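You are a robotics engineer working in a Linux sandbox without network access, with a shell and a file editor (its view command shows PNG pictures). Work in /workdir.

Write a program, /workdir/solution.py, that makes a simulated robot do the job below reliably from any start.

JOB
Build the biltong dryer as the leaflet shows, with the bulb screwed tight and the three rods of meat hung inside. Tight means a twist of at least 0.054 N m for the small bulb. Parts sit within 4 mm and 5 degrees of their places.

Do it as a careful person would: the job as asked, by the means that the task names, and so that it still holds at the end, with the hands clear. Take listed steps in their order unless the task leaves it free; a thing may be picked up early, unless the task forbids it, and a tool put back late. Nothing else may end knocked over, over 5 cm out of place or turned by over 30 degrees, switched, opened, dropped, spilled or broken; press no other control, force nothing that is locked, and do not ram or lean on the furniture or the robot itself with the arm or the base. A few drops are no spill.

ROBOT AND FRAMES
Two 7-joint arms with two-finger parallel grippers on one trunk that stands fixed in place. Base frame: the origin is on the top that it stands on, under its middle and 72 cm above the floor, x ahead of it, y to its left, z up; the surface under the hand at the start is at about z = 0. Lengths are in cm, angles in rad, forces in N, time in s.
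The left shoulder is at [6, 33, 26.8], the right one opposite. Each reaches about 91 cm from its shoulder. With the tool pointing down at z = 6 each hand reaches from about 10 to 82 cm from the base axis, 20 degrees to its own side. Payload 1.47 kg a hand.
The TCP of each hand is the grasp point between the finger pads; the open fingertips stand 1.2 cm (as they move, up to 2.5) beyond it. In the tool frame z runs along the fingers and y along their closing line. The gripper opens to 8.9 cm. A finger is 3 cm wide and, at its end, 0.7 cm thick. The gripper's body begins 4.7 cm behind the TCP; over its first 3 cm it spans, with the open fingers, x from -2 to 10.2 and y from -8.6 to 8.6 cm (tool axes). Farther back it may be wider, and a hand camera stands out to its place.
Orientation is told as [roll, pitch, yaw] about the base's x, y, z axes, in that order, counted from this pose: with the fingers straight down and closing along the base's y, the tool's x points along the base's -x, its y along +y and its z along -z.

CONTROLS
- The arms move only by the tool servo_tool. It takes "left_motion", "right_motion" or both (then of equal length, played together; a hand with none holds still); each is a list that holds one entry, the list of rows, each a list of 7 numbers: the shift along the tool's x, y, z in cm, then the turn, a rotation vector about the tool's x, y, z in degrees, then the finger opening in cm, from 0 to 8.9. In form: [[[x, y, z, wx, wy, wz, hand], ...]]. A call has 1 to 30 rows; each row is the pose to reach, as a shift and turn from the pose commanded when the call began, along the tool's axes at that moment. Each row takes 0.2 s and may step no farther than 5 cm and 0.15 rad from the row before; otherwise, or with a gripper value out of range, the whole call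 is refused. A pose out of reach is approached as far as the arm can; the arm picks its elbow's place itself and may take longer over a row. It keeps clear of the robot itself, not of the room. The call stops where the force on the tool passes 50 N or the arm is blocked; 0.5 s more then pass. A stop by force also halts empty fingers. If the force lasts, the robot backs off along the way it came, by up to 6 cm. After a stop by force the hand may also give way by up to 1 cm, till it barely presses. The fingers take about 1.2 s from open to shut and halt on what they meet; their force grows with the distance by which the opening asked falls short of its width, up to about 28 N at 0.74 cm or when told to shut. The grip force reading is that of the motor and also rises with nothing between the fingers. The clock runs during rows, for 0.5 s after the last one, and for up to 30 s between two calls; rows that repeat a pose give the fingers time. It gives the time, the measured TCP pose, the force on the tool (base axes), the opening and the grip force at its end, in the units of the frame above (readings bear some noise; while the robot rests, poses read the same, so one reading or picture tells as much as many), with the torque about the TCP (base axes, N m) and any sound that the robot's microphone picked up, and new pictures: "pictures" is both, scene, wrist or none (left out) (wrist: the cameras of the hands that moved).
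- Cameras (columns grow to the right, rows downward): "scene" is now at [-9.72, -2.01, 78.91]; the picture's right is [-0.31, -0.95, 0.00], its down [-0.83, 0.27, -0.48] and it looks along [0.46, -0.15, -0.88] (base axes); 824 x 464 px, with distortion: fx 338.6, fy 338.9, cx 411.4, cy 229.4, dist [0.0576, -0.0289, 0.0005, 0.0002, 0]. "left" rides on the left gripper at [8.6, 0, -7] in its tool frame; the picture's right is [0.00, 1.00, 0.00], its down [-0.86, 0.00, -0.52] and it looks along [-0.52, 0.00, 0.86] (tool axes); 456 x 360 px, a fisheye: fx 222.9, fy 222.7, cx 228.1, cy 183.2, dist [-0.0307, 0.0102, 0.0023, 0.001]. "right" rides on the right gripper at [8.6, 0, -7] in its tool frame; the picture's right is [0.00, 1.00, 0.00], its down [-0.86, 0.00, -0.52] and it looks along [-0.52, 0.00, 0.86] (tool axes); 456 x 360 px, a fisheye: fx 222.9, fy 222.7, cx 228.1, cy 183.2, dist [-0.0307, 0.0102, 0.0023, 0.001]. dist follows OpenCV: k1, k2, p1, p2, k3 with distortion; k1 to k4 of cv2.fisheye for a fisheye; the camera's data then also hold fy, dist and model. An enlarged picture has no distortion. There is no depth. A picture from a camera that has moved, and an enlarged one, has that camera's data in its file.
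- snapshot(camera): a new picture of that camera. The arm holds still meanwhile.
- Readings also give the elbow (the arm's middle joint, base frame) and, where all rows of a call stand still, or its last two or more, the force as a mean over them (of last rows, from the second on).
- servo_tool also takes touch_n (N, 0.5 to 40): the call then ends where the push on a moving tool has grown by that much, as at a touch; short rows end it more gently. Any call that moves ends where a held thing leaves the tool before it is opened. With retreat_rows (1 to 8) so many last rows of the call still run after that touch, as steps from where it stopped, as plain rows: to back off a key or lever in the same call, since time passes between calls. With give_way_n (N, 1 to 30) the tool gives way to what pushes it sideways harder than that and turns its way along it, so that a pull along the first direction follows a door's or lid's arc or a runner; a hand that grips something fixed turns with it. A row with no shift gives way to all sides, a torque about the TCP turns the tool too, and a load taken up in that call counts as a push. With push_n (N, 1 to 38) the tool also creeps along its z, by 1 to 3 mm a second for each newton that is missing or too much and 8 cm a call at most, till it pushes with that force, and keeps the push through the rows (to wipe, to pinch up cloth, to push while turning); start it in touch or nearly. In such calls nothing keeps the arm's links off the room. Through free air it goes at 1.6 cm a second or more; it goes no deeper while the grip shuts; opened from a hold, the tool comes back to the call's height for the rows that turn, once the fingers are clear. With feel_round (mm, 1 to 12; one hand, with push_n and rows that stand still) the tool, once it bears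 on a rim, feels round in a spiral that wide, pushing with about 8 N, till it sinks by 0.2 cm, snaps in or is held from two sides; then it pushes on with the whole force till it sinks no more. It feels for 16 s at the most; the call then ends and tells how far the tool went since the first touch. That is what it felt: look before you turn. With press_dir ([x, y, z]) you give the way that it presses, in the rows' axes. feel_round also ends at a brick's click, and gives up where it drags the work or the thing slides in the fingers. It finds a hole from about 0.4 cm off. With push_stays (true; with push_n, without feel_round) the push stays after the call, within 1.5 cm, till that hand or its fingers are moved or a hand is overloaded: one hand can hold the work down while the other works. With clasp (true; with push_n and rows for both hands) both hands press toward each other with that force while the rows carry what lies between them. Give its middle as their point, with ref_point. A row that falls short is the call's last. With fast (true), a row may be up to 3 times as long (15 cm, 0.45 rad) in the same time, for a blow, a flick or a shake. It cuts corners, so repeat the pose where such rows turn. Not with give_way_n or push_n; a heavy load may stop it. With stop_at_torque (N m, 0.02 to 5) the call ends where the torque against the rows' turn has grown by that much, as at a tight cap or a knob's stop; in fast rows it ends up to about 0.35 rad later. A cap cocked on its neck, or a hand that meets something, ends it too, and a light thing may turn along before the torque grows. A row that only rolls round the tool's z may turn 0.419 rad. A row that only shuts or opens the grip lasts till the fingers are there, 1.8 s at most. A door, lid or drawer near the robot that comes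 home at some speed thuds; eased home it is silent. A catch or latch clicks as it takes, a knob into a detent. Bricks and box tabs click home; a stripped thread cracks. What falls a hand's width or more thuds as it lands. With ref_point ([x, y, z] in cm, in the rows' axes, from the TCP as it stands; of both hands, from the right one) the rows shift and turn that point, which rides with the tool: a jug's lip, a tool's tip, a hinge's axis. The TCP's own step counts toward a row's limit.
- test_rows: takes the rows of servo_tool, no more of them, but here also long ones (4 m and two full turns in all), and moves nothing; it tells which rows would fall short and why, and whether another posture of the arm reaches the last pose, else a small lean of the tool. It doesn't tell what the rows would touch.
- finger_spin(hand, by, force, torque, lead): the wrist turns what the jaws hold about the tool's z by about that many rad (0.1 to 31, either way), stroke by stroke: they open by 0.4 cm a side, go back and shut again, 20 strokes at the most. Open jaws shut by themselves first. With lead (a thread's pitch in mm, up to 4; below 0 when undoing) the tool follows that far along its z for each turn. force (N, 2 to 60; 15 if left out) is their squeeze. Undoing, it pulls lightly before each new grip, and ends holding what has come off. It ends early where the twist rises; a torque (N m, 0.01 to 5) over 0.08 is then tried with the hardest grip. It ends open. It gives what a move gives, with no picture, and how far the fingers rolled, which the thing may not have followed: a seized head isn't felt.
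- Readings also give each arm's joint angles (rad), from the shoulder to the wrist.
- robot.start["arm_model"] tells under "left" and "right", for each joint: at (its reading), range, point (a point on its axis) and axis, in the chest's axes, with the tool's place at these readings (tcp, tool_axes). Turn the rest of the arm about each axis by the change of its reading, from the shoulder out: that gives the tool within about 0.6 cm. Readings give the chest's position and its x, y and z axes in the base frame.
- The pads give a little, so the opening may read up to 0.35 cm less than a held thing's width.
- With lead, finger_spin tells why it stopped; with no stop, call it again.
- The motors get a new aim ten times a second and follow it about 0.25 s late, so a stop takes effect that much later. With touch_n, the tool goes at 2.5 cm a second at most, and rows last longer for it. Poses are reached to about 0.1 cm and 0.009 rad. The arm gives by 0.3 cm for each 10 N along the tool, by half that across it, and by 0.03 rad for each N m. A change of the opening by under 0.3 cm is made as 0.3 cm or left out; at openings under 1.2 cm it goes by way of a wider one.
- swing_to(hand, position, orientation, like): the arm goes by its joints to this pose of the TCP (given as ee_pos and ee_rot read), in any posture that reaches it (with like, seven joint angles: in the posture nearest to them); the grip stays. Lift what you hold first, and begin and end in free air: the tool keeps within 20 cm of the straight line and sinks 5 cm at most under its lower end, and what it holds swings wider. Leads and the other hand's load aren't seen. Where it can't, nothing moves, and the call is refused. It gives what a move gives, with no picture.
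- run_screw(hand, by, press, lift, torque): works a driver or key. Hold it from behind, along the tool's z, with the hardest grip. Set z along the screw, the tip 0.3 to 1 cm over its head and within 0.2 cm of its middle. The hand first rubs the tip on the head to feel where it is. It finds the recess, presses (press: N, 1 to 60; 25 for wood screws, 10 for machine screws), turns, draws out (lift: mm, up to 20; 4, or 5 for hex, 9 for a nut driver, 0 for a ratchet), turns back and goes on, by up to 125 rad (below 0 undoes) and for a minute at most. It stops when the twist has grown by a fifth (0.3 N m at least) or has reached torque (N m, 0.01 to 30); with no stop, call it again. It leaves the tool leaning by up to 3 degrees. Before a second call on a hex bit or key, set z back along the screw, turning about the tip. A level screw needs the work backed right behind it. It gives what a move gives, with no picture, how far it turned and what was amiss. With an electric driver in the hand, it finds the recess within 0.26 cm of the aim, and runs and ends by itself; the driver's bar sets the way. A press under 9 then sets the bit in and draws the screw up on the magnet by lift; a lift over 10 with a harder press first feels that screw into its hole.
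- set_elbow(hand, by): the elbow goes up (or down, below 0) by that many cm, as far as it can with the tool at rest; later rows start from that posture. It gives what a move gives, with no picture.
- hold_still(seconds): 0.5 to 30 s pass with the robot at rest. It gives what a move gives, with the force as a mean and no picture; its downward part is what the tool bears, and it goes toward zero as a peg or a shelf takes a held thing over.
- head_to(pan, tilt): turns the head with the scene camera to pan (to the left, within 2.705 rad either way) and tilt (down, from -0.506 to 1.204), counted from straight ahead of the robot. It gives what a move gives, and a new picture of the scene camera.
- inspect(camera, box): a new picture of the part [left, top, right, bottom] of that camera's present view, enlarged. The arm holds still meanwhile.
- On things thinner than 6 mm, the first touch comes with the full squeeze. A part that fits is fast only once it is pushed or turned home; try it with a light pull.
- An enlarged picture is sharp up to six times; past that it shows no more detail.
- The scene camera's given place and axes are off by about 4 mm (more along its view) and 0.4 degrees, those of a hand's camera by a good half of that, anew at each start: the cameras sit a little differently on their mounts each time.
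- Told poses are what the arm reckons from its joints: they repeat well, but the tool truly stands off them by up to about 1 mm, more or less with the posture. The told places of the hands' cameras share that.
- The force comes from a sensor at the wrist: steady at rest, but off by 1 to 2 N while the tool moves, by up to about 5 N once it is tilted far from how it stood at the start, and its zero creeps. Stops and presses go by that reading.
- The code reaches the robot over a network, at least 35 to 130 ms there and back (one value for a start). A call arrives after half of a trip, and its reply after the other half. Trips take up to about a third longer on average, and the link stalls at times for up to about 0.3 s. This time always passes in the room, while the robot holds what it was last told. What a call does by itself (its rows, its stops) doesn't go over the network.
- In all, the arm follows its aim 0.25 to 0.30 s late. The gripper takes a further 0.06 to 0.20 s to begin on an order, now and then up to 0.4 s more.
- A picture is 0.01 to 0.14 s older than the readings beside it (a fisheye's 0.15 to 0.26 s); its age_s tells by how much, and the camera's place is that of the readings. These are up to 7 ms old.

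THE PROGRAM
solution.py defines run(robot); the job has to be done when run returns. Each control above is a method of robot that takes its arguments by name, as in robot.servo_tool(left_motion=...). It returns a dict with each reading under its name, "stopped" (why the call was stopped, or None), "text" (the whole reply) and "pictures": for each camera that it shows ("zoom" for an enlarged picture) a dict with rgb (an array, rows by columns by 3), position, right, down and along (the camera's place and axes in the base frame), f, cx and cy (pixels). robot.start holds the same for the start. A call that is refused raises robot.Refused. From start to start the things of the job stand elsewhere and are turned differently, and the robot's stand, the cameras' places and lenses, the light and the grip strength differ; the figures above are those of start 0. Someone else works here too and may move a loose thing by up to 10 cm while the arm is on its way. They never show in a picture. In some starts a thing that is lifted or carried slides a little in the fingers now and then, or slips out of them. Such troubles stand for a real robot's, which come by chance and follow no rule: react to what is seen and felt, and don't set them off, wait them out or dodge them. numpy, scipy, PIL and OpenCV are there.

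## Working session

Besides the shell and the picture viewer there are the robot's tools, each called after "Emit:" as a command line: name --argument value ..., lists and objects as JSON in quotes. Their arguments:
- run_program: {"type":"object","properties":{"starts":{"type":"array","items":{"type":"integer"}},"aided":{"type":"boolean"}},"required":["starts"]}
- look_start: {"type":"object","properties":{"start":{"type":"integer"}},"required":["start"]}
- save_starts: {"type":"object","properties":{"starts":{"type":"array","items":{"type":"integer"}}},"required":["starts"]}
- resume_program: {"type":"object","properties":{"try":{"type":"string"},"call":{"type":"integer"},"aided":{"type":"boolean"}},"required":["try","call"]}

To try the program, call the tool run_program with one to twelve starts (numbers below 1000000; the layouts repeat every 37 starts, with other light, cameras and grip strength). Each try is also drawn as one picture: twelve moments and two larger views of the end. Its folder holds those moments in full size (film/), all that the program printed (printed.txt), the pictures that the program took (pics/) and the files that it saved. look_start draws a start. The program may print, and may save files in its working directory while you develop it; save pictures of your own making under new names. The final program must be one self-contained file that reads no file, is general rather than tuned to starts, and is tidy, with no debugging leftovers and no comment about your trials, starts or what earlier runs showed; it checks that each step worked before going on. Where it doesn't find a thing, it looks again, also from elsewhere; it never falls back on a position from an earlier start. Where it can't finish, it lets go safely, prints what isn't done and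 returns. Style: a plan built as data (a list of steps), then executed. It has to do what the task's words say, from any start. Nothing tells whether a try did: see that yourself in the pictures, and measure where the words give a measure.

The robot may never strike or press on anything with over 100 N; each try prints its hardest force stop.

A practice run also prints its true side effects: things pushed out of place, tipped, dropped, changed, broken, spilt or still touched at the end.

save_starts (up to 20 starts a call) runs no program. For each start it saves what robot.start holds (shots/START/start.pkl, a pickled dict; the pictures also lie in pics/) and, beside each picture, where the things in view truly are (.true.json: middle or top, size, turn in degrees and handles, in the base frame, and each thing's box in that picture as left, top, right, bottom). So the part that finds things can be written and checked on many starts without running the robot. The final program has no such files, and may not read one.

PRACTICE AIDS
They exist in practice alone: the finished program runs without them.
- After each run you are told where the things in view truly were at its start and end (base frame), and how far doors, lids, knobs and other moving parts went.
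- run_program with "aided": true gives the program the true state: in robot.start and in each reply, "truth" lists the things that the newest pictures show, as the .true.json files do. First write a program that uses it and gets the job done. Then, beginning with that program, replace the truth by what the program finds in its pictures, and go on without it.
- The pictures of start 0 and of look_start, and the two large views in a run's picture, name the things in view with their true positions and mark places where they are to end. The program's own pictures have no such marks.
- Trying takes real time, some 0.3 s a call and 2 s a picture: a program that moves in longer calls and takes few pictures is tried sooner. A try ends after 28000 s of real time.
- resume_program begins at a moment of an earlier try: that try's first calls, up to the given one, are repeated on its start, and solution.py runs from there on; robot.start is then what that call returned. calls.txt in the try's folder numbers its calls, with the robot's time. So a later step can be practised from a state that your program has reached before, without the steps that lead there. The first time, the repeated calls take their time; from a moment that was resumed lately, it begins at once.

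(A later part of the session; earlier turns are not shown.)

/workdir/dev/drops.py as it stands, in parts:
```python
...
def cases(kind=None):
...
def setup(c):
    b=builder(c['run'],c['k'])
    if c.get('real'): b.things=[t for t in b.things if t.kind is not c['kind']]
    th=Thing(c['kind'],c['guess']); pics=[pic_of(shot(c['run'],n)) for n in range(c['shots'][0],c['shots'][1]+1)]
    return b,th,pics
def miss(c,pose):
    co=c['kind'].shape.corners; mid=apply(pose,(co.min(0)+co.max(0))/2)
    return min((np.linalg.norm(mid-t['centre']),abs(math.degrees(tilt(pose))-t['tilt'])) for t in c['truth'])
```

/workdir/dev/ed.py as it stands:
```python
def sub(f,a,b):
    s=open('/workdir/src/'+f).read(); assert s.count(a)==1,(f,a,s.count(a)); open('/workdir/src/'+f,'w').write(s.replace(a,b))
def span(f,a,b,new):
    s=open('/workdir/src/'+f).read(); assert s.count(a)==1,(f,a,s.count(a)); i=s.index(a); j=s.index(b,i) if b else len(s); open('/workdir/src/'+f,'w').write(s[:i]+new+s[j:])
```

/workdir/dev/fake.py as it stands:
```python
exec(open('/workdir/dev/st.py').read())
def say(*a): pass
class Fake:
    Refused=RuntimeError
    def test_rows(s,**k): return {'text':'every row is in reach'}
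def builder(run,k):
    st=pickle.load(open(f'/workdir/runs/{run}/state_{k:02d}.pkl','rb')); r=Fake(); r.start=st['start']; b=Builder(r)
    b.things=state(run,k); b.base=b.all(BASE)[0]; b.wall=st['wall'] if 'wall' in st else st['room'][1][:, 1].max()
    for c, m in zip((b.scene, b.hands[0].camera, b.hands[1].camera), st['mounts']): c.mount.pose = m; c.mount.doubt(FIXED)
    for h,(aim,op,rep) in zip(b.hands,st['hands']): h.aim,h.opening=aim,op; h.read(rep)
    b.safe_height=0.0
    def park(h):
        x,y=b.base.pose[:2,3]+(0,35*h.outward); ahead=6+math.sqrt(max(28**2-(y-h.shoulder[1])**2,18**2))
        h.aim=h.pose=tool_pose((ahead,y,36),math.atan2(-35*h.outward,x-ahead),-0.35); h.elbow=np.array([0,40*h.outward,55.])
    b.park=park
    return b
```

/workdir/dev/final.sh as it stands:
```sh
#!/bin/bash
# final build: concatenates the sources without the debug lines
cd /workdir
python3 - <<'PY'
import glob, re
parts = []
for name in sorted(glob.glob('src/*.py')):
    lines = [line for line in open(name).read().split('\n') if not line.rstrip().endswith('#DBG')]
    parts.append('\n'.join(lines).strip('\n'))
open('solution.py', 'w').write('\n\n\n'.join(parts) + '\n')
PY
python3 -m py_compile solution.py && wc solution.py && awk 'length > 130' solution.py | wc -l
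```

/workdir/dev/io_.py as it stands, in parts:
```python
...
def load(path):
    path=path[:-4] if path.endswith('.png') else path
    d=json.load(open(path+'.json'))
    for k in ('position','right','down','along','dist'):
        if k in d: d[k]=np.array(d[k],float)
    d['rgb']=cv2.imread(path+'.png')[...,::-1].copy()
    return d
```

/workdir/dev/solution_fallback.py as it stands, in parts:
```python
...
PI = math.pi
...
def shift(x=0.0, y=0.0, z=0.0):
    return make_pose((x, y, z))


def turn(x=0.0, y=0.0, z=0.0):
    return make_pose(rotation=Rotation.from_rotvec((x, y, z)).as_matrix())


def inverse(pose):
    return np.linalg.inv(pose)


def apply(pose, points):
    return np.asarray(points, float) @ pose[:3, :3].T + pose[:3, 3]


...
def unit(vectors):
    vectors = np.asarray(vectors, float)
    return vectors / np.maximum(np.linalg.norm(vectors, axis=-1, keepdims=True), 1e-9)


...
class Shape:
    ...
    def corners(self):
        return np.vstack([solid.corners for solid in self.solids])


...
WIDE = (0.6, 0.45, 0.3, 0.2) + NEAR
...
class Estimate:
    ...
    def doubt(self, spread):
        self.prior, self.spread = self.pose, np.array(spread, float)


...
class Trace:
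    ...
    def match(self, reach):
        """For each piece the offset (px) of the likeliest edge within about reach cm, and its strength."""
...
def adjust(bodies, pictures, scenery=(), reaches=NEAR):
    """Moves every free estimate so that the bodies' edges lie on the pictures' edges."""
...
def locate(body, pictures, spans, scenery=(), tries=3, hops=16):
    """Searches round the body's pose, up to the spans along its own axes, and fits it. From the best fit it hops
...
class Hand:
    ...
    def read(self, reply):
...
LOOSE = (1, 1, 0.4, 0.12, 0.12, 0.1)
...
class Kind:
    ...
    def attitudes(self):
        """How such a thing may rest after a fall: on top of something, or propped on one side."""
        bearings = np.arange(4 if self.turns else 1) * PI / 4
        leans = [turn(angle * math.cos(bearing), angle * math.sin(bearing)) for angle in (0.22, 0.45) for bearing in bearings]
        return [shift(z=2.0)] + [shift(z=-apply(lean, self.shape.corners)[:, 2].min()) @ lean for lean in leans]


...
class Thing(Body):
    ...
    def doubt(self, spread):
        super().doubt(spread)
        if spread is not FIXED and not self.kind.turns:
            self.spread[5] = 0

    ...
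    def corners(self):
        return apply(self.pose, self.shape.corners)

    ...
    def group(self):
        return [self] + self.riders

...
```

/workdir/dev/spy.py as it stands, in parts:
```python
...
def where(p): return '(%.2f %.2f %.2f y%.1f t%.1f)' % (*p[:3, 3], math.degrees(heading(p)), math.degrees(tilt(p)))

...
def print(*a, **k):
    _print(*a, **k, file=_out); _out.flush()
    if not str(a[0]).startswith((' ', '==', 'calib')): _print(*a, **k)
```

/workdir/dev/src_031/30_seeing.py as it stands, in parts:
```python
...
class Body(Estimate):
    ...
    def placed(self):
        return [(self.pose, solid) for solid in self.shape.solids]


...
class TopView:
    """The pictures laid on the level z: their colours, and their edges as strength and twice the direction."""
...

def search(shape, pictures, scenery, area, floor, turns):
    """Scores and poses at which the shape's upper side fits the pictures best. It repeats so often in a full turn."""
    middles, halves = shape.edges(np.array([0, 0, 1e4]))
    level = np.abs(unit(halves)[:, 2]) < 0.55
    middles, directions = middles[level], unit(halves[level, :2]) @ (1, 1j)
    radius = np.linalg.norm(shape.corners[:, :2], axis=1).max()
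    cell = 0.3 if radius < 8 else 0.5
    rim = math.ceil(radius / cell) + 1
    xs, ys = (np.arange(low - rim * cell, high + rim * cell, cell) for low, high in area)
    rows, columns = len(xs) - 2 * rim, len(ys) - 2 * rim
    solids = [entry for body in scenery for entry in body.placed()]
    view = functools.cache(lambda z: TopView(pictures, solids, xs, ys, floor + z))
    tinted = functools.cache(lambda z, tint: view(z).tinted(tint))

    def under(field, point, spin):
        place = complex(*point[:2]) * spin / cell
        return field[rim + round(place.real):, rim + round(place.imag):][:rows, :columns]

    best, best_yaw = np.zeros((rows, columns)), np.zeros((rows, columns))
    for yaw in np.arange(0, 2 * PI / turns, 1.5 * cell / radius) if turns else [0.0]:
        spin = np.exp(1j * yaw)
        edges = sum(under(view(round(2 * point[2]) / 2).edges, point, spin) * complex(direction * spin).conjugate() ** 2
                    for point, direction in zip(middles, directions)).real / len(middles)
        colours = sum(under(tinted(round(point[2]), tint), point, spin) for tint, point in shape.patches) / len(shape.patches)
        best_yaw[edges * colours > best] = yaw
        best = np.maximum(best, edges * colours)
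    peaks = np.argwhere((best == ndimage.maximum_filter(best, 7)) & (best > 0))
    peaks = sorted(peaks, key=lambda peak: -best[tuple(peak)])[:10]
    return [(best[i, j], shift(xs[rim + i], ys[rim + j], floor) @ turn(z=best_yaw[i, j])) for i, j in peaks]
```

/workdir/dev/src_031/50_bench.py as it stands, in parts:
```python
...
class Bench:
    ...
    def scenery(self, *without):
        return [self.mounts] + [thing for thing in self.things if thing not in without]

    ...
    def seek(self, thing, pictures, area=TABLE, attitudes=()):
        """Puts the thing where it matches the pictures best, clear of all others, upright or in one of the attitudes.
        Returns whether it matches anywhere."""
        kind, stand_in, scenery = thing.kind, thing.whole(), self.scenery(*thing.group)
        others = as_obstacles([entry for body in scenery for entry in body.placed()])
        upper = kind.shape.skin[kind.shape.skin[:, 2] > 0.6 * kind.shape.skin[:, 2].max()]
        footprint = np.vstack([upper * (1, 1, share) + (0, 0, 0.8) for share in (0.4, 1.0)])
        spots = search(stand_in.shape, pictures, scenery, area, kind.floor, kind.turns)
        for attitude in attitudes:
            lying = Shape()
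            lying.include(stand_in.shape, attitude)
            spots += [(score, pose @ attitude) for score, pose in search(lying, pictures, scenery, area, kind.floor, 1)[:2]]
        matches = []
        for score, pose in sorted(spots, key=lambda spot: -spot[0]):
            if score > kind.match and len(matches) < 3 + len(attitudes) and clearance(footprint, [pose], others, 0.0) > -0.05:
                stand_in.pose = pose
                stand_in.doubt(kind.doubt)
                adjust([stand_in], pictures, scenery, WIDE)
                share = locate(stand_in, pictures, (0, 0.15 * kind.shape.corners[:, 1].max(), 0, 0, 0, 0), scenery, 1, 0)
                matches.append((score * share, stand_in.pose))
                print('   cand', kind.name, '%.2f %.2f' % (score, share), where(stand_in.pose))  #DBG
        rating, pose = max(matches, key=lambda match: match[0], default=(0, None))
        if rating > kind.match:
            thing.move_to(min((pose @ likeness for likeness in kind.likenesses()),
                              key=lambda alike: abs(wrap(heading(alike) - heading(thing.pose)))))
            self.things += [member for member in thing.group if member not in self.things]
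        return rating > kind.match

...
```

```bash
cd /workdir
cat > dev/t40.py <<'EOF'
exec(open('/workdir/dev/drops.py').read())
for c in cases():
    print(c['run'],c['k'],c['kind'].name,where(c['guess']),[(t['centre'],t['tilt'],t.get('foot_top_z')) for t in c['truth']][:2])
EOF
python3 dev/t40.py; grep -h "SLIP" runs/0{22,24,28,29,31}_*/log.txt | sort | head -40
```

```text
032_start0 0 pane (41.04 -2.86 18.71 y-0.2 t0.4) [([43.4, 2.2, 7.9], 31, [-0.1, 15.9])]
032_start0 1 pane (28.76 -11.03 18.95 y0.1 t0.3) [([42.4, 1.4, 6.0], 35, [-0.1, 12.1]), ([26.9, 2.4, 9.2], 90, [-0.1, 18.6])]
032_start0 2 lid (36.52 -31.17 18.05 y143.8 t0.3) [([34.2, -37.8, 7.0], 47, [0.0, 14.0])]
032_start0 3 guard (29.85 -10.18 17.77 y-0.2 t0.2) [([30.6, 12.7, 3.2], 90, [-0.3, 6.8])]
032_start1 0 pane (41.46 -0.56 18.65 y-0.1 t0.3) [([43.4, 3.8, 8.1], 35, [-0.1, 16.3])]
032_start1 1 pane (36.27 -2.51 18.95 y-0.1 t0.2) [([42.2, 5.0, 4.9], 50, [0.0, 9.9]), ([41.2, 6.6, 5.4], 47, [0.5, 10.3])]
032_start1 2 lid (30.37 -41.22 18.10 y109.6 t0.1) [([22.8, -46.9, 8.6], 34, [0.0, 17.1])]
032_start1 3 guard (38.65 -3.04 18.13 y-32.9 t0.3) [([4.2, 8.5, 2.6], 90, [-0.9, 6.0])]
032_start1 4 fan (29.82 -9.98 19.17 y-14.2 t0.2) [([8.3, 0.4, 2.5], 59, [-1.7, 6.6]), ([9.2, -1.4, 2.5], 59, [-1.1, 6.0])]
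032_start10 0 guard (33.23 -10.30 8.42 y-12.4 t0.2) [([36.2, 6.0, 2.5], 90, [-0.5, 5.5])]
032_start10 1 end board (35.11 -4.30 15.59 y-65.5 t0.1) [([36.4, -5.4, 3.2], 90, [2.3, 4.2])]
032_start10 2 end board (35.29 7.34 15.58 y62.6 t0.3) [([36.4, -5.6, 3.2], 91, [2.1, 4.4]), ([36.0, 4.1, 5.5], 93, [3.7, 7.3])]
032_start10 3 dish (31.18 -6.69 14.57 y-0.2 t0.3) [([26.6, 2.2, 4.5], 55, [-0.1, 9.1])]
032_start10 4 dish (42.38 9.56 18.09 y-133.0 t18.1) [([41.0, 15.6, 14.9], 24, [12.6, 17.2]), ([26.6, 2.2, 4.5], 55, [-0.1, 9.1])]
032_start10 5 fan (31.49 -9.96 18.96 y-13.2 t0.2) [([32.1, 0.3, 7.5], 7, [5.6, 9.5])]
032_start2 0 pane (36.32 1.43 18.76 y0.1 t0.4) [([37.3, 7.2, 5.9], 36, [-0.1, 11.9])]
032_start2 1 pane (31.18 1.22 18.84 y0.1 t0.4) [([37.6, 7.5, 5.8], 40, [0.3, 11.3]), ([34.8, 11.3, 6.5], 47, [0.5, 12.6])]
032_start2 2 lid (31.61 -17.93 17.99 y-2.0 t0.2) [([30.2, -31.6, 9.7], 36, [0.7, 18.7])]
032_start2 4 fan (20.03 -4.83 18.66 y25.4 t0.4) [([7.7, 2.5, 1.5], 0, [0.0, 3.0])]
032_start3 0 pane (40.73 -3.65 18.58 y0.2 t0.3) [([40.4, 3.0, 8.0], 27, [-0.1, 16.2])]
032_start3 1 pane (43.60 23.01 14.25 y0.0 t0.2) [([43.7, 23.0, 7.4], 0, [0.7, 14.1])]
032_start3 2 lid (38.31 -31.91 18.00 y106.0 t0.1) [([34.5, -37.2, 9.3], 46, [0.0, 18.6])]
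032_start3 3 guard (26.72 -6.85 17.80 y36.1 t1.1) [([39.9, 4.5, 2.6], 90, [-1.0, 6.2])]
032_start3 4 fan (31.05 -13.49 19.54 y-15.0 t0.1) [([31.9, 5.6, 1.5], 180, [0.0, 3.0])]
032_start5 0 pane (39.71 -1.93 18.63 y0.1 t0.1) [([44.5, 4.4, 6.3], 47, [-0.2, 12.8])]
032_start5 1 pane (36.27 2.03 18.93 y0.2 t0.3) [([45.0, 4.2, 6.4], 46, [-0.2, 12.9]), ([44.0, 9.8, 7.2], 44, [0.1, 14.3])]
032_start5 2 lid (39.67 -25.61 18.00 y-3.4 t0.2) [([38.1, -37.9, 2.3], 0, [0.7, 3.9])]
032_start5 3 fan (35.49 -2.14 19.01 y-52.0 t0.1) [([36.1, 12.7, 2.4], 59, [-1.1, 5.9])]
032_start7 0 guard (26.20 -13.58 9.47 y-14.8 t0.2) [([27.2, 3.6, 2.6], 90, [-0.8, 6.0])]
032_start7 1 end board (31.45 -15.10 17.78 y-75.9 t0.2) [([40.6, -4.6, 6.4], 35, [0.0, 12.8])]
032_start7 2 end board (36.56 5.11 17.60 y55.3 t0.3) [([39.4, -5.4, 5.9], 43, [0.0, 11.7]), ([43.7, 9.6, 9.5], 35, [3.1, 16.0])]
032_start7 3 dish (25.86 0.94 14.52 y0.1 t0.2) [([28.0, 10.3, 2.0], 0, [0.7, 3.3])]
032_start7 4 dish (34.95 10.98 16.17 y5.3 t2.2) [([32.1, 14.7, 5.3], 75, [0.6, 10.1]), ([28.0, 10.2, 2.0], 0, [0.7, 3.3])]
032_start7 5 fan (17.34 -6.39 18.10 y20.9 t0.4) [([18.5, 8.2, 2.0], 168, [-0.3, 4.3])]
032_start8 0 pane (41.14 -3.22 18.63 y-0.7 t0.6) [([47.9, -0.1, 9.8], 90, [-0.1, 19.7])]
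032_start8 1 pane (35.93 -3.01 18.95 y-1.2 t0.5) [([47.9, -0.1, 9.8], 90, [-0.1, 19.7]), ([39.7, 3.2, 8.2], 18, [-0.1, 16.5])]
032_start8 2 lid (36.76 -34.85 18.15 y-5.3 t0.2) [([35.8, -36.8, 9.7], 36, [0.7, 18.7])]
032_start8 3 fan (31.65 -9.90 19.06 y-27.1 t0.2) [([39.5, 9.8, 2.2], 24, [-0.5, 4.8])]
031_start4 11 lid (32.80 -24.80 0.00 y0.0 t0.0) [([31.7, -34.7, 10.5], 40, None)]
031_start16 12 fan (19.60 -1.90 0.00 y0.0 t0.0) [([8.9, -6.8, 1.5], 180, None)]
SLIP dish (21.90 -1.44 12.09 y-135.8 t10.4) 353.6
SLIP dish (25.24 25.74 4.68 y-0.5 t0.3) 273.3
SLIP dish (25.43 60.49 10.66 y63.5 t6.1) 385.6
SLIP dish (27.10 24.16 6.50 y-6.1 t0.3) 278.2
SLIP dish (30.45 46.03 15.68 y17.9 t2.3) 374.7
SLIP dish (32.50 4.16 3.59 y177.0 t0.4) 410.2
SLIP end board (48.99 39.37 15.70 y-0.1 t0.2) 434.9
SLIP end board (53.72 39.32 15.91 y-0.3 t0.6) 489.9
SLIP fan (17.52 24.75 13.93 y0.3 t0.6) 675.4
SLIP fan (19.58 -1.91 19.91 y20.3 t0.8) 1104.2
SLIP fan (26.51 36.10 14.28 y0.3 t0.5) 901.4
SLIP guard (33.35 13.15 10.56 y-0.3 t0.2) 240.2
SLIP lid (21.63 -61.28 14.18 y-31.9 t0.4) 827.6
SLIP lid (25.34 -48.10 14.03 y-5.9 t3.0) 739.0
SLIP lid (32.76 -24.75 18.86 y-20.9 t0.1) 807.2
SLIP pane (43.76 28.14 14.88 y0.0 t1.0) 626.5
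SLIP pane (43.99 23.92 15.07 y-0.9 t0.6) 478.2
```

```bash
cd /workdir; cat > dev/e1.py <<'EOF'
exec(open('/workdir/dev/ed.py').read())
span('30_seeing.py','def search(shape',None,'''def search(shape, pictures, scenery, area, floor, turns, attitudes=()):
    """Scores and poses at which the shape's upper side fits the pictures best, upright or in one of the attitudes.
    Upright, it repeats so often in a full turn."""
    radius = max(np.linalg.norm(apply(attitude, shape.corners)[:, :2], axis=1).max() for attitude in (np.eye(4), *attitudes))
    cell = 0.3 if radius < 8 else 0.5
    rim = math.ceil(radius / cell) + 1
    xs, ys = (np.arange(low - rim * cell, high + rim * cell, cell) for low, high in area)
    rows, columns = len(xs) - 2 * rim, len(ys) - 2 * rim
    solids = [entry for body in scenery for entry in body.placed()]
    view = functools.cache(lambda z: TopView(pictures, solids, xs, ys, floor + z))
    tinted = functools.cache(lambda z, tint: view(z).tinted(tint))

    def under(field, point, spin):
        place = complex(*point[:2]) * spin / cell
        return field[rim + round(place.real):, rim + round(place.imag):][:rows, :columns]

    def spots(attitude, repeats, count):
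        middles, halves = shape.edges(apply(inverse(attitude), (0, 0, 1e4)))
        middles, halves = apply(attitude, middles), unit(halves @ attitude[:3, :3].T)
        level = np.abs(halves[:, 2]) < 0.8
        pieces = list(zip(middles[level], unit(halves[level, :2]) @ (1, 1j)))
        patches = [(tint, apply(attitude, point)) for tint, point in shape.patches]
        best, best_yaw = np.zeros((rows, columns)), np.zeros((rows, columns))
        for yaw in np.arange(0, 2 * PI / repeats, 1.5 * cell / radius) if repeats else [0.0]:
            spin = np.exp(1j * yaw)
            edges = sum(under(view(round(2 * point[2]) / 2).edges, point, spin) * complex(direction * spin).conjugate() ** 2
                        for point, direction in pieces).real / len(pieces)
            colours = sum(under(tinted(round(point[2]), tint), point, spin) for tint, point in patches) / len(patches)
            best_yaw[edges * colours > best] = yaw
            best = np.maximum(best, edges * colours)
        peaks = np.argwhere((best == ndimage.maximum_filter(best, 7)) & (best > 0))
        return [(best[i, j], shift(xs[rim + i], ys[rim + j], floor) @ turn(z=best_yaw[i, j]) @ attitude)
                for i, j in sorted(peaks, key=lambda peak: -best[tuple(peak)])[:count]]

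    return spots(np.eye(4), turns, 10) + [spot for attitude in attitudes for spot in spots(attitude, 1, 2)]
''')
span('50_bench.py','        for attitude in attitudes:\n','        matches = []','')
sub('50_bench.py','kind.floor, kind.turns)','kind.floor, kind.turns, attitudes)')
EOF
python3 dev/e1.py
cat > dev/t41.py <<'EOF'
exec(open('/workdir/dev/drops.py').read())
import time
def grid(kind,step=0.15,most=1.6):
    n=int(most/step); out=[]
    co=kind.shape.corners; mid=(co.min(0)+co.max(0))/2
    for i in range(-n,n+1):
        for j in range(-n,n+1):
            if math.hypot(i,j)*step>most or (i,j)==(0,0): continue
            if kind.turns==0 and (i!=0 or j<0): continue
            if kind.turns==2 and (j,i)<(0,0): continue
            lean=turn(i*step,j*step); m=apply(lean,mid)
            out.append(shift(-m[0],-m[1],-apply(lean,co)[:,2].min())@lean)
    return out
for c in cases(sys.argv[1]):
    b,th,pics=setup(c); kind=c['kind']; t0=time.time()
    A=grid(kind,float(sys.argv[2]),float(sys.argv[3])); x,y=c['guess'][:2,3]
    S=search(kind.shape,pics,b.scenery(),((x-20,x+20),(y-20,y+20)),kind.floor,kind.turns,A)
    S.sort(key=lambda s:-s[0]); M=[miss(c,p) for s,p in S]
    good=[k for k,m in enumerate(M) if m[0]<2 and m[1]<12]
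    print(c['run'],c['k'],[t['tilt'] for t in c['truth']],len(A),'%.0fs'%(time.time()-t0),'top %.2f'%S[0][0],'good ranks',good[:4],['%.2f'%S[k][0] for k in good[:1]],flush=True)
EOF
(python3 dev/t41.py lid 0.15 1.0 > /tmp/lid.txt 2>&1 &) ; timeout 560 python3 dev/t41.py pane 0.15 1.0; cat /tmp/lid.txt
```

```text
032_start0 0 [31] 68 44s top 0.29 good ranks [9, 30] ['0.25']
032_start0 1 [35, 90] 68 51s top 0.29 good ranks [0, 1, 13, 18] ['0.29']
032_start1 0 [35] 68 38s top 0.28 good ranks [4, 7, 19, 45] ['0.25']
032_start1 1 [50, 47] 68 35s top 0.31 good ranks [0, 7, 25, 31] ['0.31']
032_start2 0 [36] 68 43s top 0.34 good ranks [1, 4, 18, 21] ['0.33']
032_start2 1 [40, 47] 68 43s top 0.32 good ranks [4, 6, 8, 9] ['0.28']
032_start3 0 [27] 68 41s top 0.30 good ranks [0, 21, 24] ['0.30']
032_start3 1 [0] 68 43s top 0.40 good ranks [0, 3, 7, 28] ['0.40']
032_start5 0 [47] 68 42s top 0.29 good ranks [18, 27, 136] ['0.23']
032_start5 1 [46, 44] 68 37s top 0.29 good ranks [9, 16, 22, 23] ['0.25']
032_start8 0 [90] 68 30s top 0.29 good ranks [] []
032_start8 1 [90, 18] 68 36s top 0.37 good ranks [0, 1, 4, 6] ['0.37']
032_start0 2 [47] 68 60s top 0.44 good ranks [0, 2, 10, 11] ['0.44']
032_start1 2 [34] 68 62s top 0.34 good ranks [0, 1, 2, 3] ['0.34']
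032_start2 2 [36] 68 52s top 0.37 good ranks [0, 1, 2, 3] ['0.37']
032_start3 2 [46] 68 60s top 0.37 good ranks [0, 1, 3, 4] ['0.37']
032_start5 2 [0] 68 60s top 0.53 good ranks [0, 1] ['0.53']
032_start8 2 [36] 68 61s top 0.40 good ranks [0, 1, 2, 3] ['0.40']
031_start4 11 [40] 68 55s top 0.25 good ranks [0, 1, 2, 3] ['0.25']
```

```bash
cd /workdir; cat > dev/t42.py <<'EOF'
exec(open('/workdir/dev/t41.py').read().split('for c in cases')[0])
import os
for c in cases(sys.argv[1]):
    b,th,pics=setup(c); kind=c['kind']; t0=time.time(); sc=b.scenery()
    f='/tmp/S_%s_%s_%s_%s.pkl'%(c['run'],c['k'],sys.argv[2],sys.argv[3])
    if os.path.exists(f): S=pickle.load(open(f,'rb'))
    else:
        A=grid(kind,float(sys.argv[2]),float(sys.argv[3])); x,y=c['guess'][:2,3]
        S=search(kind.shape,pics,sc,((x-20,x+20),(y-20,y+20)),kind.floor,kind.turns,A); pickle.dump(S,open(f,'wb'))
    S.sort(key=lambda s:-s[0]); R=[]; t1=time.time()
    for score,pose in S[:24]:
        th.pose=pose; th.doubt(LOOSE); adjust([th],pics,sc,WIDE)
        share=locate(th,pics,(0,0.15*kind.shape.corners[:,1].max(),0,0,0,0),sc,1,0)
        R.append((score,share,th.pose))
    print(c['run'],c['k'],[t['tilt'] for t in c['truth']],'%.0fs %.0fs'%(t1-t0,time.time()-t1))
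    print('   ',' | '.join('%.2f %.2f (%.1f %.0f)'%(s,h,*miss(c,p)) for s,h,p in sorted(R,key=lambda r:-r[1])[:6]),flush=True)
EOF
(python3 dev/t42.py lid 0.15 1.0 > /tmp/lid.txt 2>&1; python3 dev/t42.py guard 0.15 1.6 > /tmp/guard.txt 2>&1;  python3 dev/t42.py fan 0.15 3.2 > /tmp/fan.txt 2>&1 ) & python3 dev/t42.py pane 0.15 1.0;  wait; cat /tmp/lid.txt /tmp/guard.txt /tmp/fan.txt
```

```text
032_start0 0 [31] 37s 15s
    0.25 0.64 (0.1 0) | 0.26 0.51 (24.4 6) | 0.25 0.48 (22.8 7) | 0.23 0.48 (22.6 9) | 0.24 0.46 (21.9 6) | 0.25 0.44 (22.0 6)
032_start0 1 [35, 90] 43s 13s
    0.22 0.54 (6.5 1) | 0.29 0.53 (0.0 1) | 0.23 0.48 (1.2 5) | 0.28 0.46 (0.5 8) | 0.23 0.46 (2.0 29) | 0.22 0.43 (1.1 16)
032_start1 0 [35] 38s 12s
    0.24 0.70 (0.1 1) | 0.25 0.69 (0.1 1) | 0.23 0.69 (0.1 1) | 0.27 0.47 (25.3 10) | 0.24 0.47 (24.9 13) | 0.23 0.45 (23.6 9)
032_start1 1 [50, 47] 43s 15s
    0.31 0.69 (0.1 1) | 0.27 0.68 (0.1 1) | 0.24 0.54 (0.4 5) | 0.23 0.47 (19.9 40) | 0.25 0.45 (19.8 42) | 0.27 0.44 (6.9 17)
032_start2 0 [36] 39s 11s
    0.33 0.68 (0.2 1) | 0.27 0.52 (7.3 5) | 0.26 0.49 (0.9 10) | 0.26 0.45 (6.0 14) | 0.25 0.44 (22.0 11) | 0.23 0.41 (24.9 24)
032_start2 1 [40, 47] 38s 12s
    0.28 0.74 (0.3 1) | 0.26 0.47 (1.2 3) | 0.30 0.45 (1.7 12) | 0.25 0.44 (8.4 4) | 0.23 0.41 (6.4 5) | 0.26 0.41 (1.5 3)
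032_start3 0 [27] 46s 16s
    0.30 0.63 (0.3 0) | 0.24 0.62 (0.4 4) | 0.25 0.49 (5.9 1) | 0.23 0.48 (3.9 20) | 0.26 0.48 (20.3 10) | 0.24 0.47 (20.4 15)
032_start3 1 [0] 40s 10s
    0.33 0.70 (0.2 0) | 0.28 0.58 (20.3 27) | 0.40 0.57 (1.3 5) | 0.35 0.53 (1.3 5) | 0.30 0.51 (0.8 6) | 0.30 0.51 (0.9 7)
032_start5 0 [47] 34s 10s
    0.23 0.63 (0.1 1) | 0.24 0.42 (0.8 8) | 0.24 0.41 (25.9 28) | 0.29 0.40 (26.6 30) | 0.25 0.37 (25.0 30) | 0.28 0.36 (27.2 22)
032_start5 1 [46, 44] 46s 15s
    0.25 0.50 (0.6 6) | 0.25 0.42 (2.5 30) | 0.23 0.42 (1.4 7) | 0.25 0.39 (2.8 34) | 0.27 0.38 (7.3 8) | 0.24 0.38 (1.3 3)
Still running in the background as job /tmp/bash_jobs.1000/9fa7c1fc50c1 (pid 9806).
```

```bash
tail -n +21 /tmp/bash_jobs.1000/9fa7c1fc50c1/stdout; cat /tmp/bash_jobs.1000/9fa7c1fc50c1/stderr
```

```text
032_start8 0 [90] 46s 12s
    0.26 0.44 (25.2 65) | 0.26 0.43 (25.9 65) | 0.24 0.43 (24.8 68) | 0.25 0.43 (24.8 65) | 0.23 0.41 (24.0 56) | 0.27 0.40 (24.0 59)
032_start8 1 [90, 18] 42s 13s
    0.37 0.62 (0.1 1) | 0.36 0.57 (0.8 5) | 0.25 0.51 (1.5 9) | 0.28 0.45 (0.8 1) | 0.27 0.43 (1.3 8) | 0.27 0.43 (2.7 6)
032_start0 2 [47] 64s 21s
    0.44 0.69 (0.2 0) | 0.37 0.69 (0.2 0) | 0.30 0.43 (24.6 45) | 0.21 0.43 (24.5 44) | 0.20 0.40 (0.7 1) | 0.29 0.39 (0.4 18)
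032_start1 2 [34] 58s 20s
    0.34 0.66 (0.1 0) | 0.19 0.51 (0.2 0) | 0.32 0.36 (0.6 5) | 0.27 0.36 (0.2 3) | 0.26 0.34 (0.2 7) | 0.18 0.32 (0.6 3)
032_start2 2 [36] 61s 16s
    0.21 0.45 (24.9 32) | 0.37 0.45 (0.4 1) | 0.26 0.39 (0.3 1) | 0.16 0.38 (1.1 2) | 0.26 0.37 (0.1 7) | 0.19 0.37 (23.6 31)
032_start3 2 [46] 61s 21s
    0.28 0.73 (0.1 0) | 0.25 0.73 (0.1 0) | 0.37 0.73 (0.1 0) | 0.31 0.46 (0.4 6) | 0.26 0.45 (24.3 42) | 0.22 0.42 (2.2 7)
032_start5 2 [0] 62s 16s
    0.53 0.64 (0.2 0) | 0.25 0.57 (30.1 5) | 0.18 0.45 (29.2 4) | 0.14 0.41 (29.7 28) | 0.38 0.39 (0.7 5) | 0.21 0.39 (2.0 16)
032_start8 2 [36] 55s 18s
    0.40 0.64 (0.0 0) | 0.27 0.63 (0.0 0) | 0.25 0.44 (0.2 0) | 0.23 0.42 (0.1 8) | 0.14 0.40 (1.0 2) | 0.20 0.36 (1.6 8)
031_start4 11 [40] 68s 24s
    0.25 0.61 (0.1 4) | 0.14 0.53 (24.2 28) | 0.21 0.43 (0.7 3) | 0.15 0.40 (22.0 14) | 0.21 0.39 (0.8 6) | 0.13 0.39 (21.3 2)
032_start0 3 [90] 14s 14s
    0.17 0.50 (17.1 2) | 0.11 0.47 (29.9 7) | 0.13 0.42 (29.7 19) | 0.12 0.42 (16.9 30) | 0.09 0.41 (25.1 82) | 0.12 0.41 (16.0 72)
032_start1 3 [90] 14s 16s
    0.12 0.41 (16.3 73) | 0.08 0.40 (16.9 42) | 0.11 0.39 (35.3 24) | 0.14 0.37 (16.1 64) | 0.08 0.37 (49.1 2) | 0.08 0.36 (32.5 84)
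032_start10 0 [90] 11s 15s
    0.18 0.59 (10.4 3) | 0.19 0.58 (0.9 7) | 0.15 0.51 (20.8 9) | 0.13 0.49 (2.1 65) | 0.14 0.49 (1.7 48) | 0.11 0.45 (2.0 34)
032_start3 3 [90] 8s 14s
    0.12 0.64 (0.3 1) | 0.12 0.52 (2.3 51) | 0.10 0.52 (2.3 89) | 0.13 0.52 (2.3 64) | 0.10 0.52 (1.9 39) | 0.10 0.51 (1.8 11)
032_start7 0 [90] 10s 14s
    0.22 0.70 (0.1 1) | 0.22 0.65 (1.0 6) | 0.17 0.55 (0.5 14) | 0.25 0.54 (1.2 14) | 0.14 0.46 (2.5 74) | 0.15 0.46 (1.2 37)
032_start1 4 [59, 59, 59] 10s 17s
    0.22 0.51 (16.4 24) | 0.20 0.47 (35.8 28) | 0.23 0.46 (34.0 30) | 0.19 0.46 (41.7 8) | 0.20 0.46 (35.6 27) | 0.19 0.44 (44.9 54)
032_start10 5 [7] 9s 13s
    0.26 0.56 (8.5 74) | 0.35 0.56 (8.5 74) | 0.23 0.56 (9.1 112) | 0.30 0.50 (9.6 68) | 0.33 0.49 (8.9 101) | 0.20 0.47 (14.3 17)
032_start2 4 [0] 10s 16s
    0.26 0.59 (1.3 145) | 0.26 0.51 (1.7 88) | 0.27 0.51 (0.7 168) | 0.30 0.50 (4.3 103) | 0.28 0.48 (1.2 127) | 0.28 0.48 (2.1 60)
032_start3 4 [180] 9s 13s
    0.26 0.61 (4.5 77) | 0.26 0.57 (1.4 12) | 0.28 0.55 (4.0 78) | 0.27 0.55 (4.4 100) | 0.28 0.52 (1.5 17) | 0.25 0.52 (5.1 88)
032_start5 3 [59] 10s 11s
    0.33 0.67 (11.3 30) | 0.26 0.53 (0.2 66) | 0.38 0.53 (0.6 3) | 0.27 0.52 (0.4 108) | 0.35 0.51 (0.4 4) | 0.28 0.48 (0.8 9)
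032_start7 5 [168] 10s 13s
    0.27 0.63 (0.2 2) | 0.35 0.62 (10.9 81) | 0.26 0.62 (0.2 3) | 0.28 0.61 (7.1 56) | 0.33 0.51 (4.1 59) | 0.29 0.49 (4.2 55)
032_start8 3 [24] 7s 14s
    0.25 0.61 (10.9 77) | 0.26 0.58 (1.4 81) | 0.26 0.58 (1.4 81) | 0.26 0.51 (1.2 66) | 0.23 0.48 (21.2 63) | 0.25 0.48 (0.4 0)
031_start16 12 [180] 9s 11s
    0.16 0.68 (0.1 6) | 0.20 0.65 (0.1 7) | 0.19 0.52 (35.5 93) | 0.17 0.51 (35.9 92) | 0.18 0.43 (3.8 80) | 0.21 0.41 (3.7 73)
```

```bash
cd /workdir; grep -n -B3 -A6 LEANT runs/031_start18/log.txt | cut -c1-260; grep -l LEANT runs/*/log.txt; grep -il "lean" runs/*/calls.txt runs/*/printed.txt | head; ls runs/031_start18 | grep -v shot_ | head -30; cat dev/t30.py
```

```text
29-   near wall 9.7 0.19 6
30-   elbow right [ -7.6  -31.39  53.21] 0.19 None
31-   near wall 12.6 0.225 8
32:LEANT ['the right forearm leant on something, up to 9 N'] [-15.4  -33.23  47.49] [0.04, -0.977, 0.124, 2.499, 0.052, 1.621, 1.682]
33-   elbow right [-15.4  -33.23  47.49] 0.124 None
34-   near wall 7.9 0.152 5
35-   elbow right [-13.7  -33.21  49.12] 0.152 None
36-   near wall 8.1 0.325 5
37-   elbow right [ -5.31 -32.99  54.3 ] 0.323 None
38-   near wall 10.0 0.585 5
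runs/031_start18/log.txt
runs/030_start55/printed.txt
runs/031_start18/printed.txt
calls.txt
film
film.png
log.txt
pics
printed.txt
solution.py
state_00.pkl
state_01.pkl
state_02.pkl
state_03.pkl
state_04.pkl
state_05.pkl
state_06.pkl
state_07.pkl
state_08.pkl
state_09.pkl
state_10.pkl
state_11.pkl
state_12.pkl
state_13.pkl
exec(open('/workdir/dev/fake.py').read())
for s in range(37):
    r=Fake(); r.start=pickle.load(open(f'/workdir/shots/{s}/start.pkl','rb'))
    res=[]
    for fence in (0,1):
        b=Builder(r); b.base.pose=true_poses(s,'dryer base')[0]; b.things=[b.base]
        if fence: b.fence()
        else: b.wall=-200
        h=b.hands[1]; o=b.hands[0]
        def parkpose(h):
            x,y=b.base.pose[:2,3]+(0,35*h.outward); ahead=6+math.sqrt(max(28**2-(y-h.shoulder[1])**2,18**2))
            return tool_pose((ahead,y,36),math.atan2(-35*h.outward,x-ahead),-0.35)
        o.aim=o.pose=parkpose(o); o.elbow=np.array([0,40,55.])
        out=[]
        goals=[parkpose(h)]+[viewing_pose(b.base.pose[:3,3]+np.multiply(off,(1,-1,1)),-be,el,re) for off,be,el,re in FIRST_VIEWS]+[parkpose(h)]+[viewing_pose(b.base.pose[:3,3]+np.multiply(off,(1,-1,1)),-be,el,re) for off,be,el,re in MORE_VIEWS]
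        for g in goals:
            w=next(b.routes(h,h.aim,g,gripper_skin(OPEN),b.obstacles(h)),None)
            out.append(len(w) if w else 0)
            if w:
                h.aim=h.pose=g; h.joints=list(h.joints); h.joints[6]=h.outward*(h.polar(g)[3]-PI)
        res.append(out)
    print(s,'%.0f'%b.base.pose[1,3],res[1],'' if res[0]==res[1] else res[0])
```

```bash
cd /workdir; awk '/== step 6/,/== step 8/' runs/031_start16/log.txt | grep -v "near wall\|elbow\|   base" | cut -c1-220
```

```text
== step 6 slide the far pane down its grooves calls 260 cpu 183 [0.559, -0.37]
  take left (39.46 28.04 13.64 y90.0 t0.2) put (36.63 -8.24 15.38 y89.8 t0.2)
   examine rack 0.77 (38.41 28.05 -0.13 y-0.0 t0.2) -> (38.37 27.99 -0.12 y0.0 t0.2) 95
   examine pane 0.73 (39.37 27.99 0.57 y0.0 t0.2) -> (39.47 28.01 0.51 y0.3 t0.5) 94
   examine pane 0.78 (39.47 28.01 0.51 y0.3 t0.5) -> (39.58 28.07 0.46 y0.2 t0.9) 97
   near 0.87
   gripped 569.4 [39.38, 28.11, 13.5] F [-0.3, 0.7, 0.2] T [-0.1, 0.0, 0.0] w 0.76   
   examine pane 0.71 (39.58 28.07 0.46 y0.2 t0.9) -> (39.54 28.07 0.47 y0.1 t1.0) 98
   sight (31.18 -8.25 -0.12 y-0.2 t0.2) held 0.76 [ 0.044  0.023 -0.163 -0.009 -0.001 -0.002] ['0.83', '0.78', '0.71'] 99
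   stop 581.8 [36.68, -8.24, 28.49] F [0.0, 0.5, 0.1] T [-0.25, -0.06, 0.07] w 0.76 the force on the tool changed by as much  
   lowered to 13.28 (0, 0)
   sight (31.16 -8.25 -0.14 y-0.3 t0.1) held 0.79 [ 0.018  0.003  0.004 -0.002  0.    -0.001] ['0.83', '0.76', '0.75'] 102
   stop 599.9 [36.68, -8.18, 15.21] F [-0.6, 1.2, 0.3] T [-0.14, 0.03, 0.06] w 0.76 the force on the tool changed by as much  
   lowered to 0.02 (0, 0)
   examine pane 0.83 0.84 (36.60 -8.22 2.20 y-0.3 t0.1) -> (36.56 -8.23 2.33 y-0.5 t0.5) 107
   placed [-0.034 -0.017  0.129 -0.     0.007 -0.003]
== step 7 slide the near pane down its grooves calls 292 cpu 202 [0.377, -0.37]
  take left (43.62 27.98 13.63 y90.0 t0.2) put (25.62 -8.17 15.29 y89.7 t0.1)
   examine rack 0.75 (38.37 27.99 -0.12 y0.0 t0.2) -> (38.37 28.04 -0.11 y0.1 t0.3) 109
   examine pane 0.79 (43.57 28.05 0.57 y0.1 t0.3) -> (43.67 28.06 0.55 y0.1 t0.3) 108
   examine pane 0.86 (43.67 28.06 0.55 y0.1 t0.3) -> (43.76 28.06 0.53 y0.1 t0.6) 111
   near 0.94
   gripped 623.7 [43.59, 28.04, 13.62] F [-0.3, 0.6, 0.1] T [-0.04, -0.01, 0.03] w 0.76   
   examine pane 0.71 (43.76 28.06 0.53 y0.1 t0.6) -> (43.74 28.07 0.53 y-0.1 t0.7) 112
   travel stop 626.5 [43.55, 28.07, 27.96] F [-0.4, 0.6, -0.4] T [-0.09, -0.03, 0.01] w 0.0 the held thing left the tool; the comman  
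   travel not possible left (25.62 -8.17 29.89 y89.7 t0.1)
SLIP pane (43.76 28.14 14.88 y0.0 t1.0) 626.5
slide the near pane down its grooves: the pane slipped from the fingers
  take left (43.62 28.02 13.60 y-89.9 t0.6) put (25.62 -8.17 15.29 y89.7 t0.1)
   examine pane 0.78 0.76 0.78 (43.76 28.06 0.53 y0.1 t0.6) -> (43.58 28.00 0.59 y0.2 t0.4) 113
   examine pane 0.88 (43.58 28.00 0.59 y0.2 t0.4) -> (43.52 28.02 0.58 y0.1 t0.6) 115
   near 0.97
   gripped 645.2 [43.68, 27.97, 13.68] F [-0.1, 0.9, -0.1] T [-0.23, -0.03, -0.06] w 0.76   
   examine pane 0.72 (43.52 28.02 0.58 y0.1 t0.6) -> (43.50 27.99 0.58 y0.1 t0.6) 116
   sight (31.18 -8.23 -0.18 y-0.3 t0.1) held 0.78 [ 0.017 -0.004  0.059  0.006 -0.001  0.003] ['0.78', '0.80', '0.81'] 117
   stop 663.2 [25.74, -8.17, 28.61] F [-0.3, 0.8, 0.0] T [0.0, 0.06, 0.05] w 0.76 the force on the tool changed by as much  
   lowered to 13.25 (0, 0)
   sight (31.18 -8.22 -0.17 y-0.3 t0.1) held 0.74 [-0.013  0.001 -0.009  0.001 -0.     0.001] ['0.80', '0.80', '0.71'] 120
   stop 671.4 [25.63, -8.18, 28.65] F [0.0, 0.5, 0.6] T [0.13, 0.06, 0.08] w 0.76 the force on the tool changed by as much  
   lowered to 13.29 (0, 0)
   sight (31.17 -8.19 -0.17 y-0.3 t0.1) held 0.78 [-0.004 -0.007  0.008  0.003 -0.005 -0.003] ['0.82', '0.81', '0.83'] 123
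   stop 679.3 [25.72, -8.04, 28.62] F [-0.1, 0.6, -1.5] T [-0.1, 0.0, 0.01] w 0.76 the force on the tool changed by as much  
   lowered to 13.25 (0, 0.15)
   sight (31.18 -8.22 -0.18 y-0.3 t0.1) held 0.80 [ 0.     0.002 -0.027  0.001 -0.012  0.   ] ['0.88', '0.81', '0.77'] 126
   stop 688.0 [25.75, -8.48, 28.75] F [0.1, 0.5, -0.6] T [-0.14, -0.03, 0.05] w 0.76 the force on the tool changed by as much  
   lowered to 13.42 (0, -0.15)
   sight (31.15 -8.19 -0.20 y-0.3 t0.1) held 0.76 [ 0.023 -0.007 -0.095 -0.009 -0.001  0.006] ['0.67', '0.83', '0.69'] 129
   stop 697.0 [25.77, -8.14, 28.57] F [-0.3, 0.9, -1.5] T [-0.12, -0.03, 0.02] w 0.76 the force on the tool changed by as much  
   lowered to 13.36 (0.1, 0)
   sight (31.21 -8.24 -0.20 y-0.3 t0.1) held 0.73 [-0.053  0.002  0.112  0.006 -0.006 -0.007] ['0.84', '0.74', '0.73'] 132
   stop 705.0 [25.55, -8.23, 28.76] F [-0.5, 0.6, -0.8] T [-0.07, -0.06, 0.02] w 0.76 the force on the tool changed by as much  
   lowered to 13.43 (-0.1, 0)
   sight (31.19 -8.25 -0.18 y-0.3 t0.1) held 0.75 [0.009 0.005 0.003 0.001 0.004 0.002] ['0.84', '0.81', '0.72'] 135
   stop 714.7 [25.73, -7.94, 28.66] F [-0.2, 0.7, -0.4] T [-0.03, -0.06, 0.07] w 0.76 the force on the tool changed by as much  
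   lowered to 13.31 (0, 0.3)
   sight (31.17 -8.21 -0.19 y-0.3 t0.1) held 0.76 [ 0.     0.002  0.     0.002 -0.003 -0.   ] ['0.88', '0.74', '0.75'] 138
   stop 723.2 [25.67, -8.58, 28.76] F [-0.1, 1.0, -0.1] T [-0.24, -0.04, 0.03] w 0.76 the force on the tool changed by as much  
   lowered to 13.41 (0, -0.3)
   sight (31.20 -8.20 -0.18 y-0.3 t0.1) held 0.76 [-0.033 -0.004 -0.    -0.02  -0.002 -0.003] ['0.88', '0.58', '0.84'] 141
   stop 732.5 [25.84, -8.26, 28.75] F [0.0, 0.5, -1.1] T [-0.07, 0.03, 0.01] w 0.76 the force on the tool changed by as much  
   lowered to 13.40 (0.2, 0)
   sight (31.14 -8.17 -0.19 y-0.4 t0.1) held 0.73 [ 0.054 -0.02  -0.023  0.005  0.002  0.006] ['0.81', '0.74', '0.70'] 144
   stop 741.9 [25.44, -8.07, 28.6] F [-0.3, 0.7, -1.1] T [-0.08, -0.02, 0.01] w 0.76 the force on the tool changed by as much  
   lowered to 13.28 (-0.2, 0)
   sight (31.18 -8.20 -0.18 y-0.2 t0.1) held 0.76 [-0.035  0.025 -0.017 -0.008 -0.004 -0.003] ['0.77', '0.56', '0.80'] 147
slide the near pane down its grooves: the pane does not go in
   stop 757.4 [43.69, 27.94, 16.05] F [-0.2, 1.0, 0.9] T [0.15, 0.08, 0.04] w 0.76 the force on the tool changed by as much  
  take left (43.69 27.90 16.04 y90.3 t0.8) put (25.68 -8.19 15.30 y89.8 t0.1)
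   examine pane 0.49 0.66 0.75 (43.52 27.96 2.96 y0.3 t0.8) -> (43.51 28.06 0.57 y0.2 t0.2) 150
   examine pane 0.82 (43.51 28.06 0.57 y0.2 t0.2) -> (43.60 28.17 0.48 y0.3 t0.5) 152
   near 0.97
   gripped 783.0 [43.54, 28.09, 13.49] F [0.0, 0.7, -0.2] T [-0.09, 0.04, -0.01] w 0.76   
   examine pane 0.73 (43.60 28.17 0.48 y0.3 t0.5) -> (43.54 28.15 0.49 y0.2 t0.5) 153
   sight (31.14 -8.22 -0.17 y-0.3 t0.1) held 0.71 [-0.01  -0.022 -0.199  0.004  0.005  0.007] ['0.68', '0.81', '0.72'] 154
   stop 811.2 [25.65, -8.24, 15.22] F [0.5, 0.4, 0.7] T [0.05, -0.08, -0.07] w 0.76 the force on the tool changed by as much  
   lowered to 0.10 (0, 0)
   examine pane 0.76 0.77 (25.66 -8.17 2.22 y-0.0 t0.1) -> (25.82 -8.25 2.32 y0.2 t0.8) 159
   placed [ 0.16  -0.075  0.096 -0.003 -0.014  0.004]
== step 8 hang the far rod in its notches calls 419 cpu 295 [0.524, -0.37]
```

```bash
cd /workdir; python3 - <<'EOF'
import glob,re,collections
C=collections.defaultdict(collections.Counter)
for f in glob.glob('runs/0[23][1489]_start*/log.txt'):
    if f.startswith('runs/021'): continue
    step=None;seq=[]
    for l in open(f):
        if l.startswith('== '):
            if step is not None and seq: C[step][(len(seq),seq[-1])]+=1
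            m=re.match(r'== step (\d+)',l); step=int(m.group(1)) if m else None; seq=[]
        m=re.match(r'\s+lowered to (\S+) (.*)',l)
        if m: seq.append(m.group(2))
for s in sorted(C): print(s,sorted(C[s].items()))
EOF
```

```text
0 [((1, '(0, 0)'), 48)]
1 [((1, '(0, 0)'), 48)]
2 [((1, '(0, 0)'), 48)]
3 [((1, '(0, 0)'), 47)]
4 [((1, '(0, 0)'), 43), ((2, '(0, 0)'), 4)]
5 [((1, '(0, 0)'), 36), ((2, '(0, 0)'), 9), ((3, '(0, 0.15)'), 2)]
6 [((1, '(0, 0)'), 38), ((2, '(0, 0)'), 6), ((3, '(0, 0.15)'), 1), ((5, '(0.1, 0)'), 2)]
7 [((1, '(0, 0)'), 36), ((2, '(0, 0)'), 9), ((5, '(0.1, 0)'), 1), ((11, '(0, 0)'), 1)]
8 [((1, '(0, 0)'), 47)]
9 [((1, '(0, 0)'), 47)]
10 [((1, '(0, 0)'), 47)]
11 [((1, '(0, 0)'), 46)]
12 [((1, '(0, 0)'), 45)]
```

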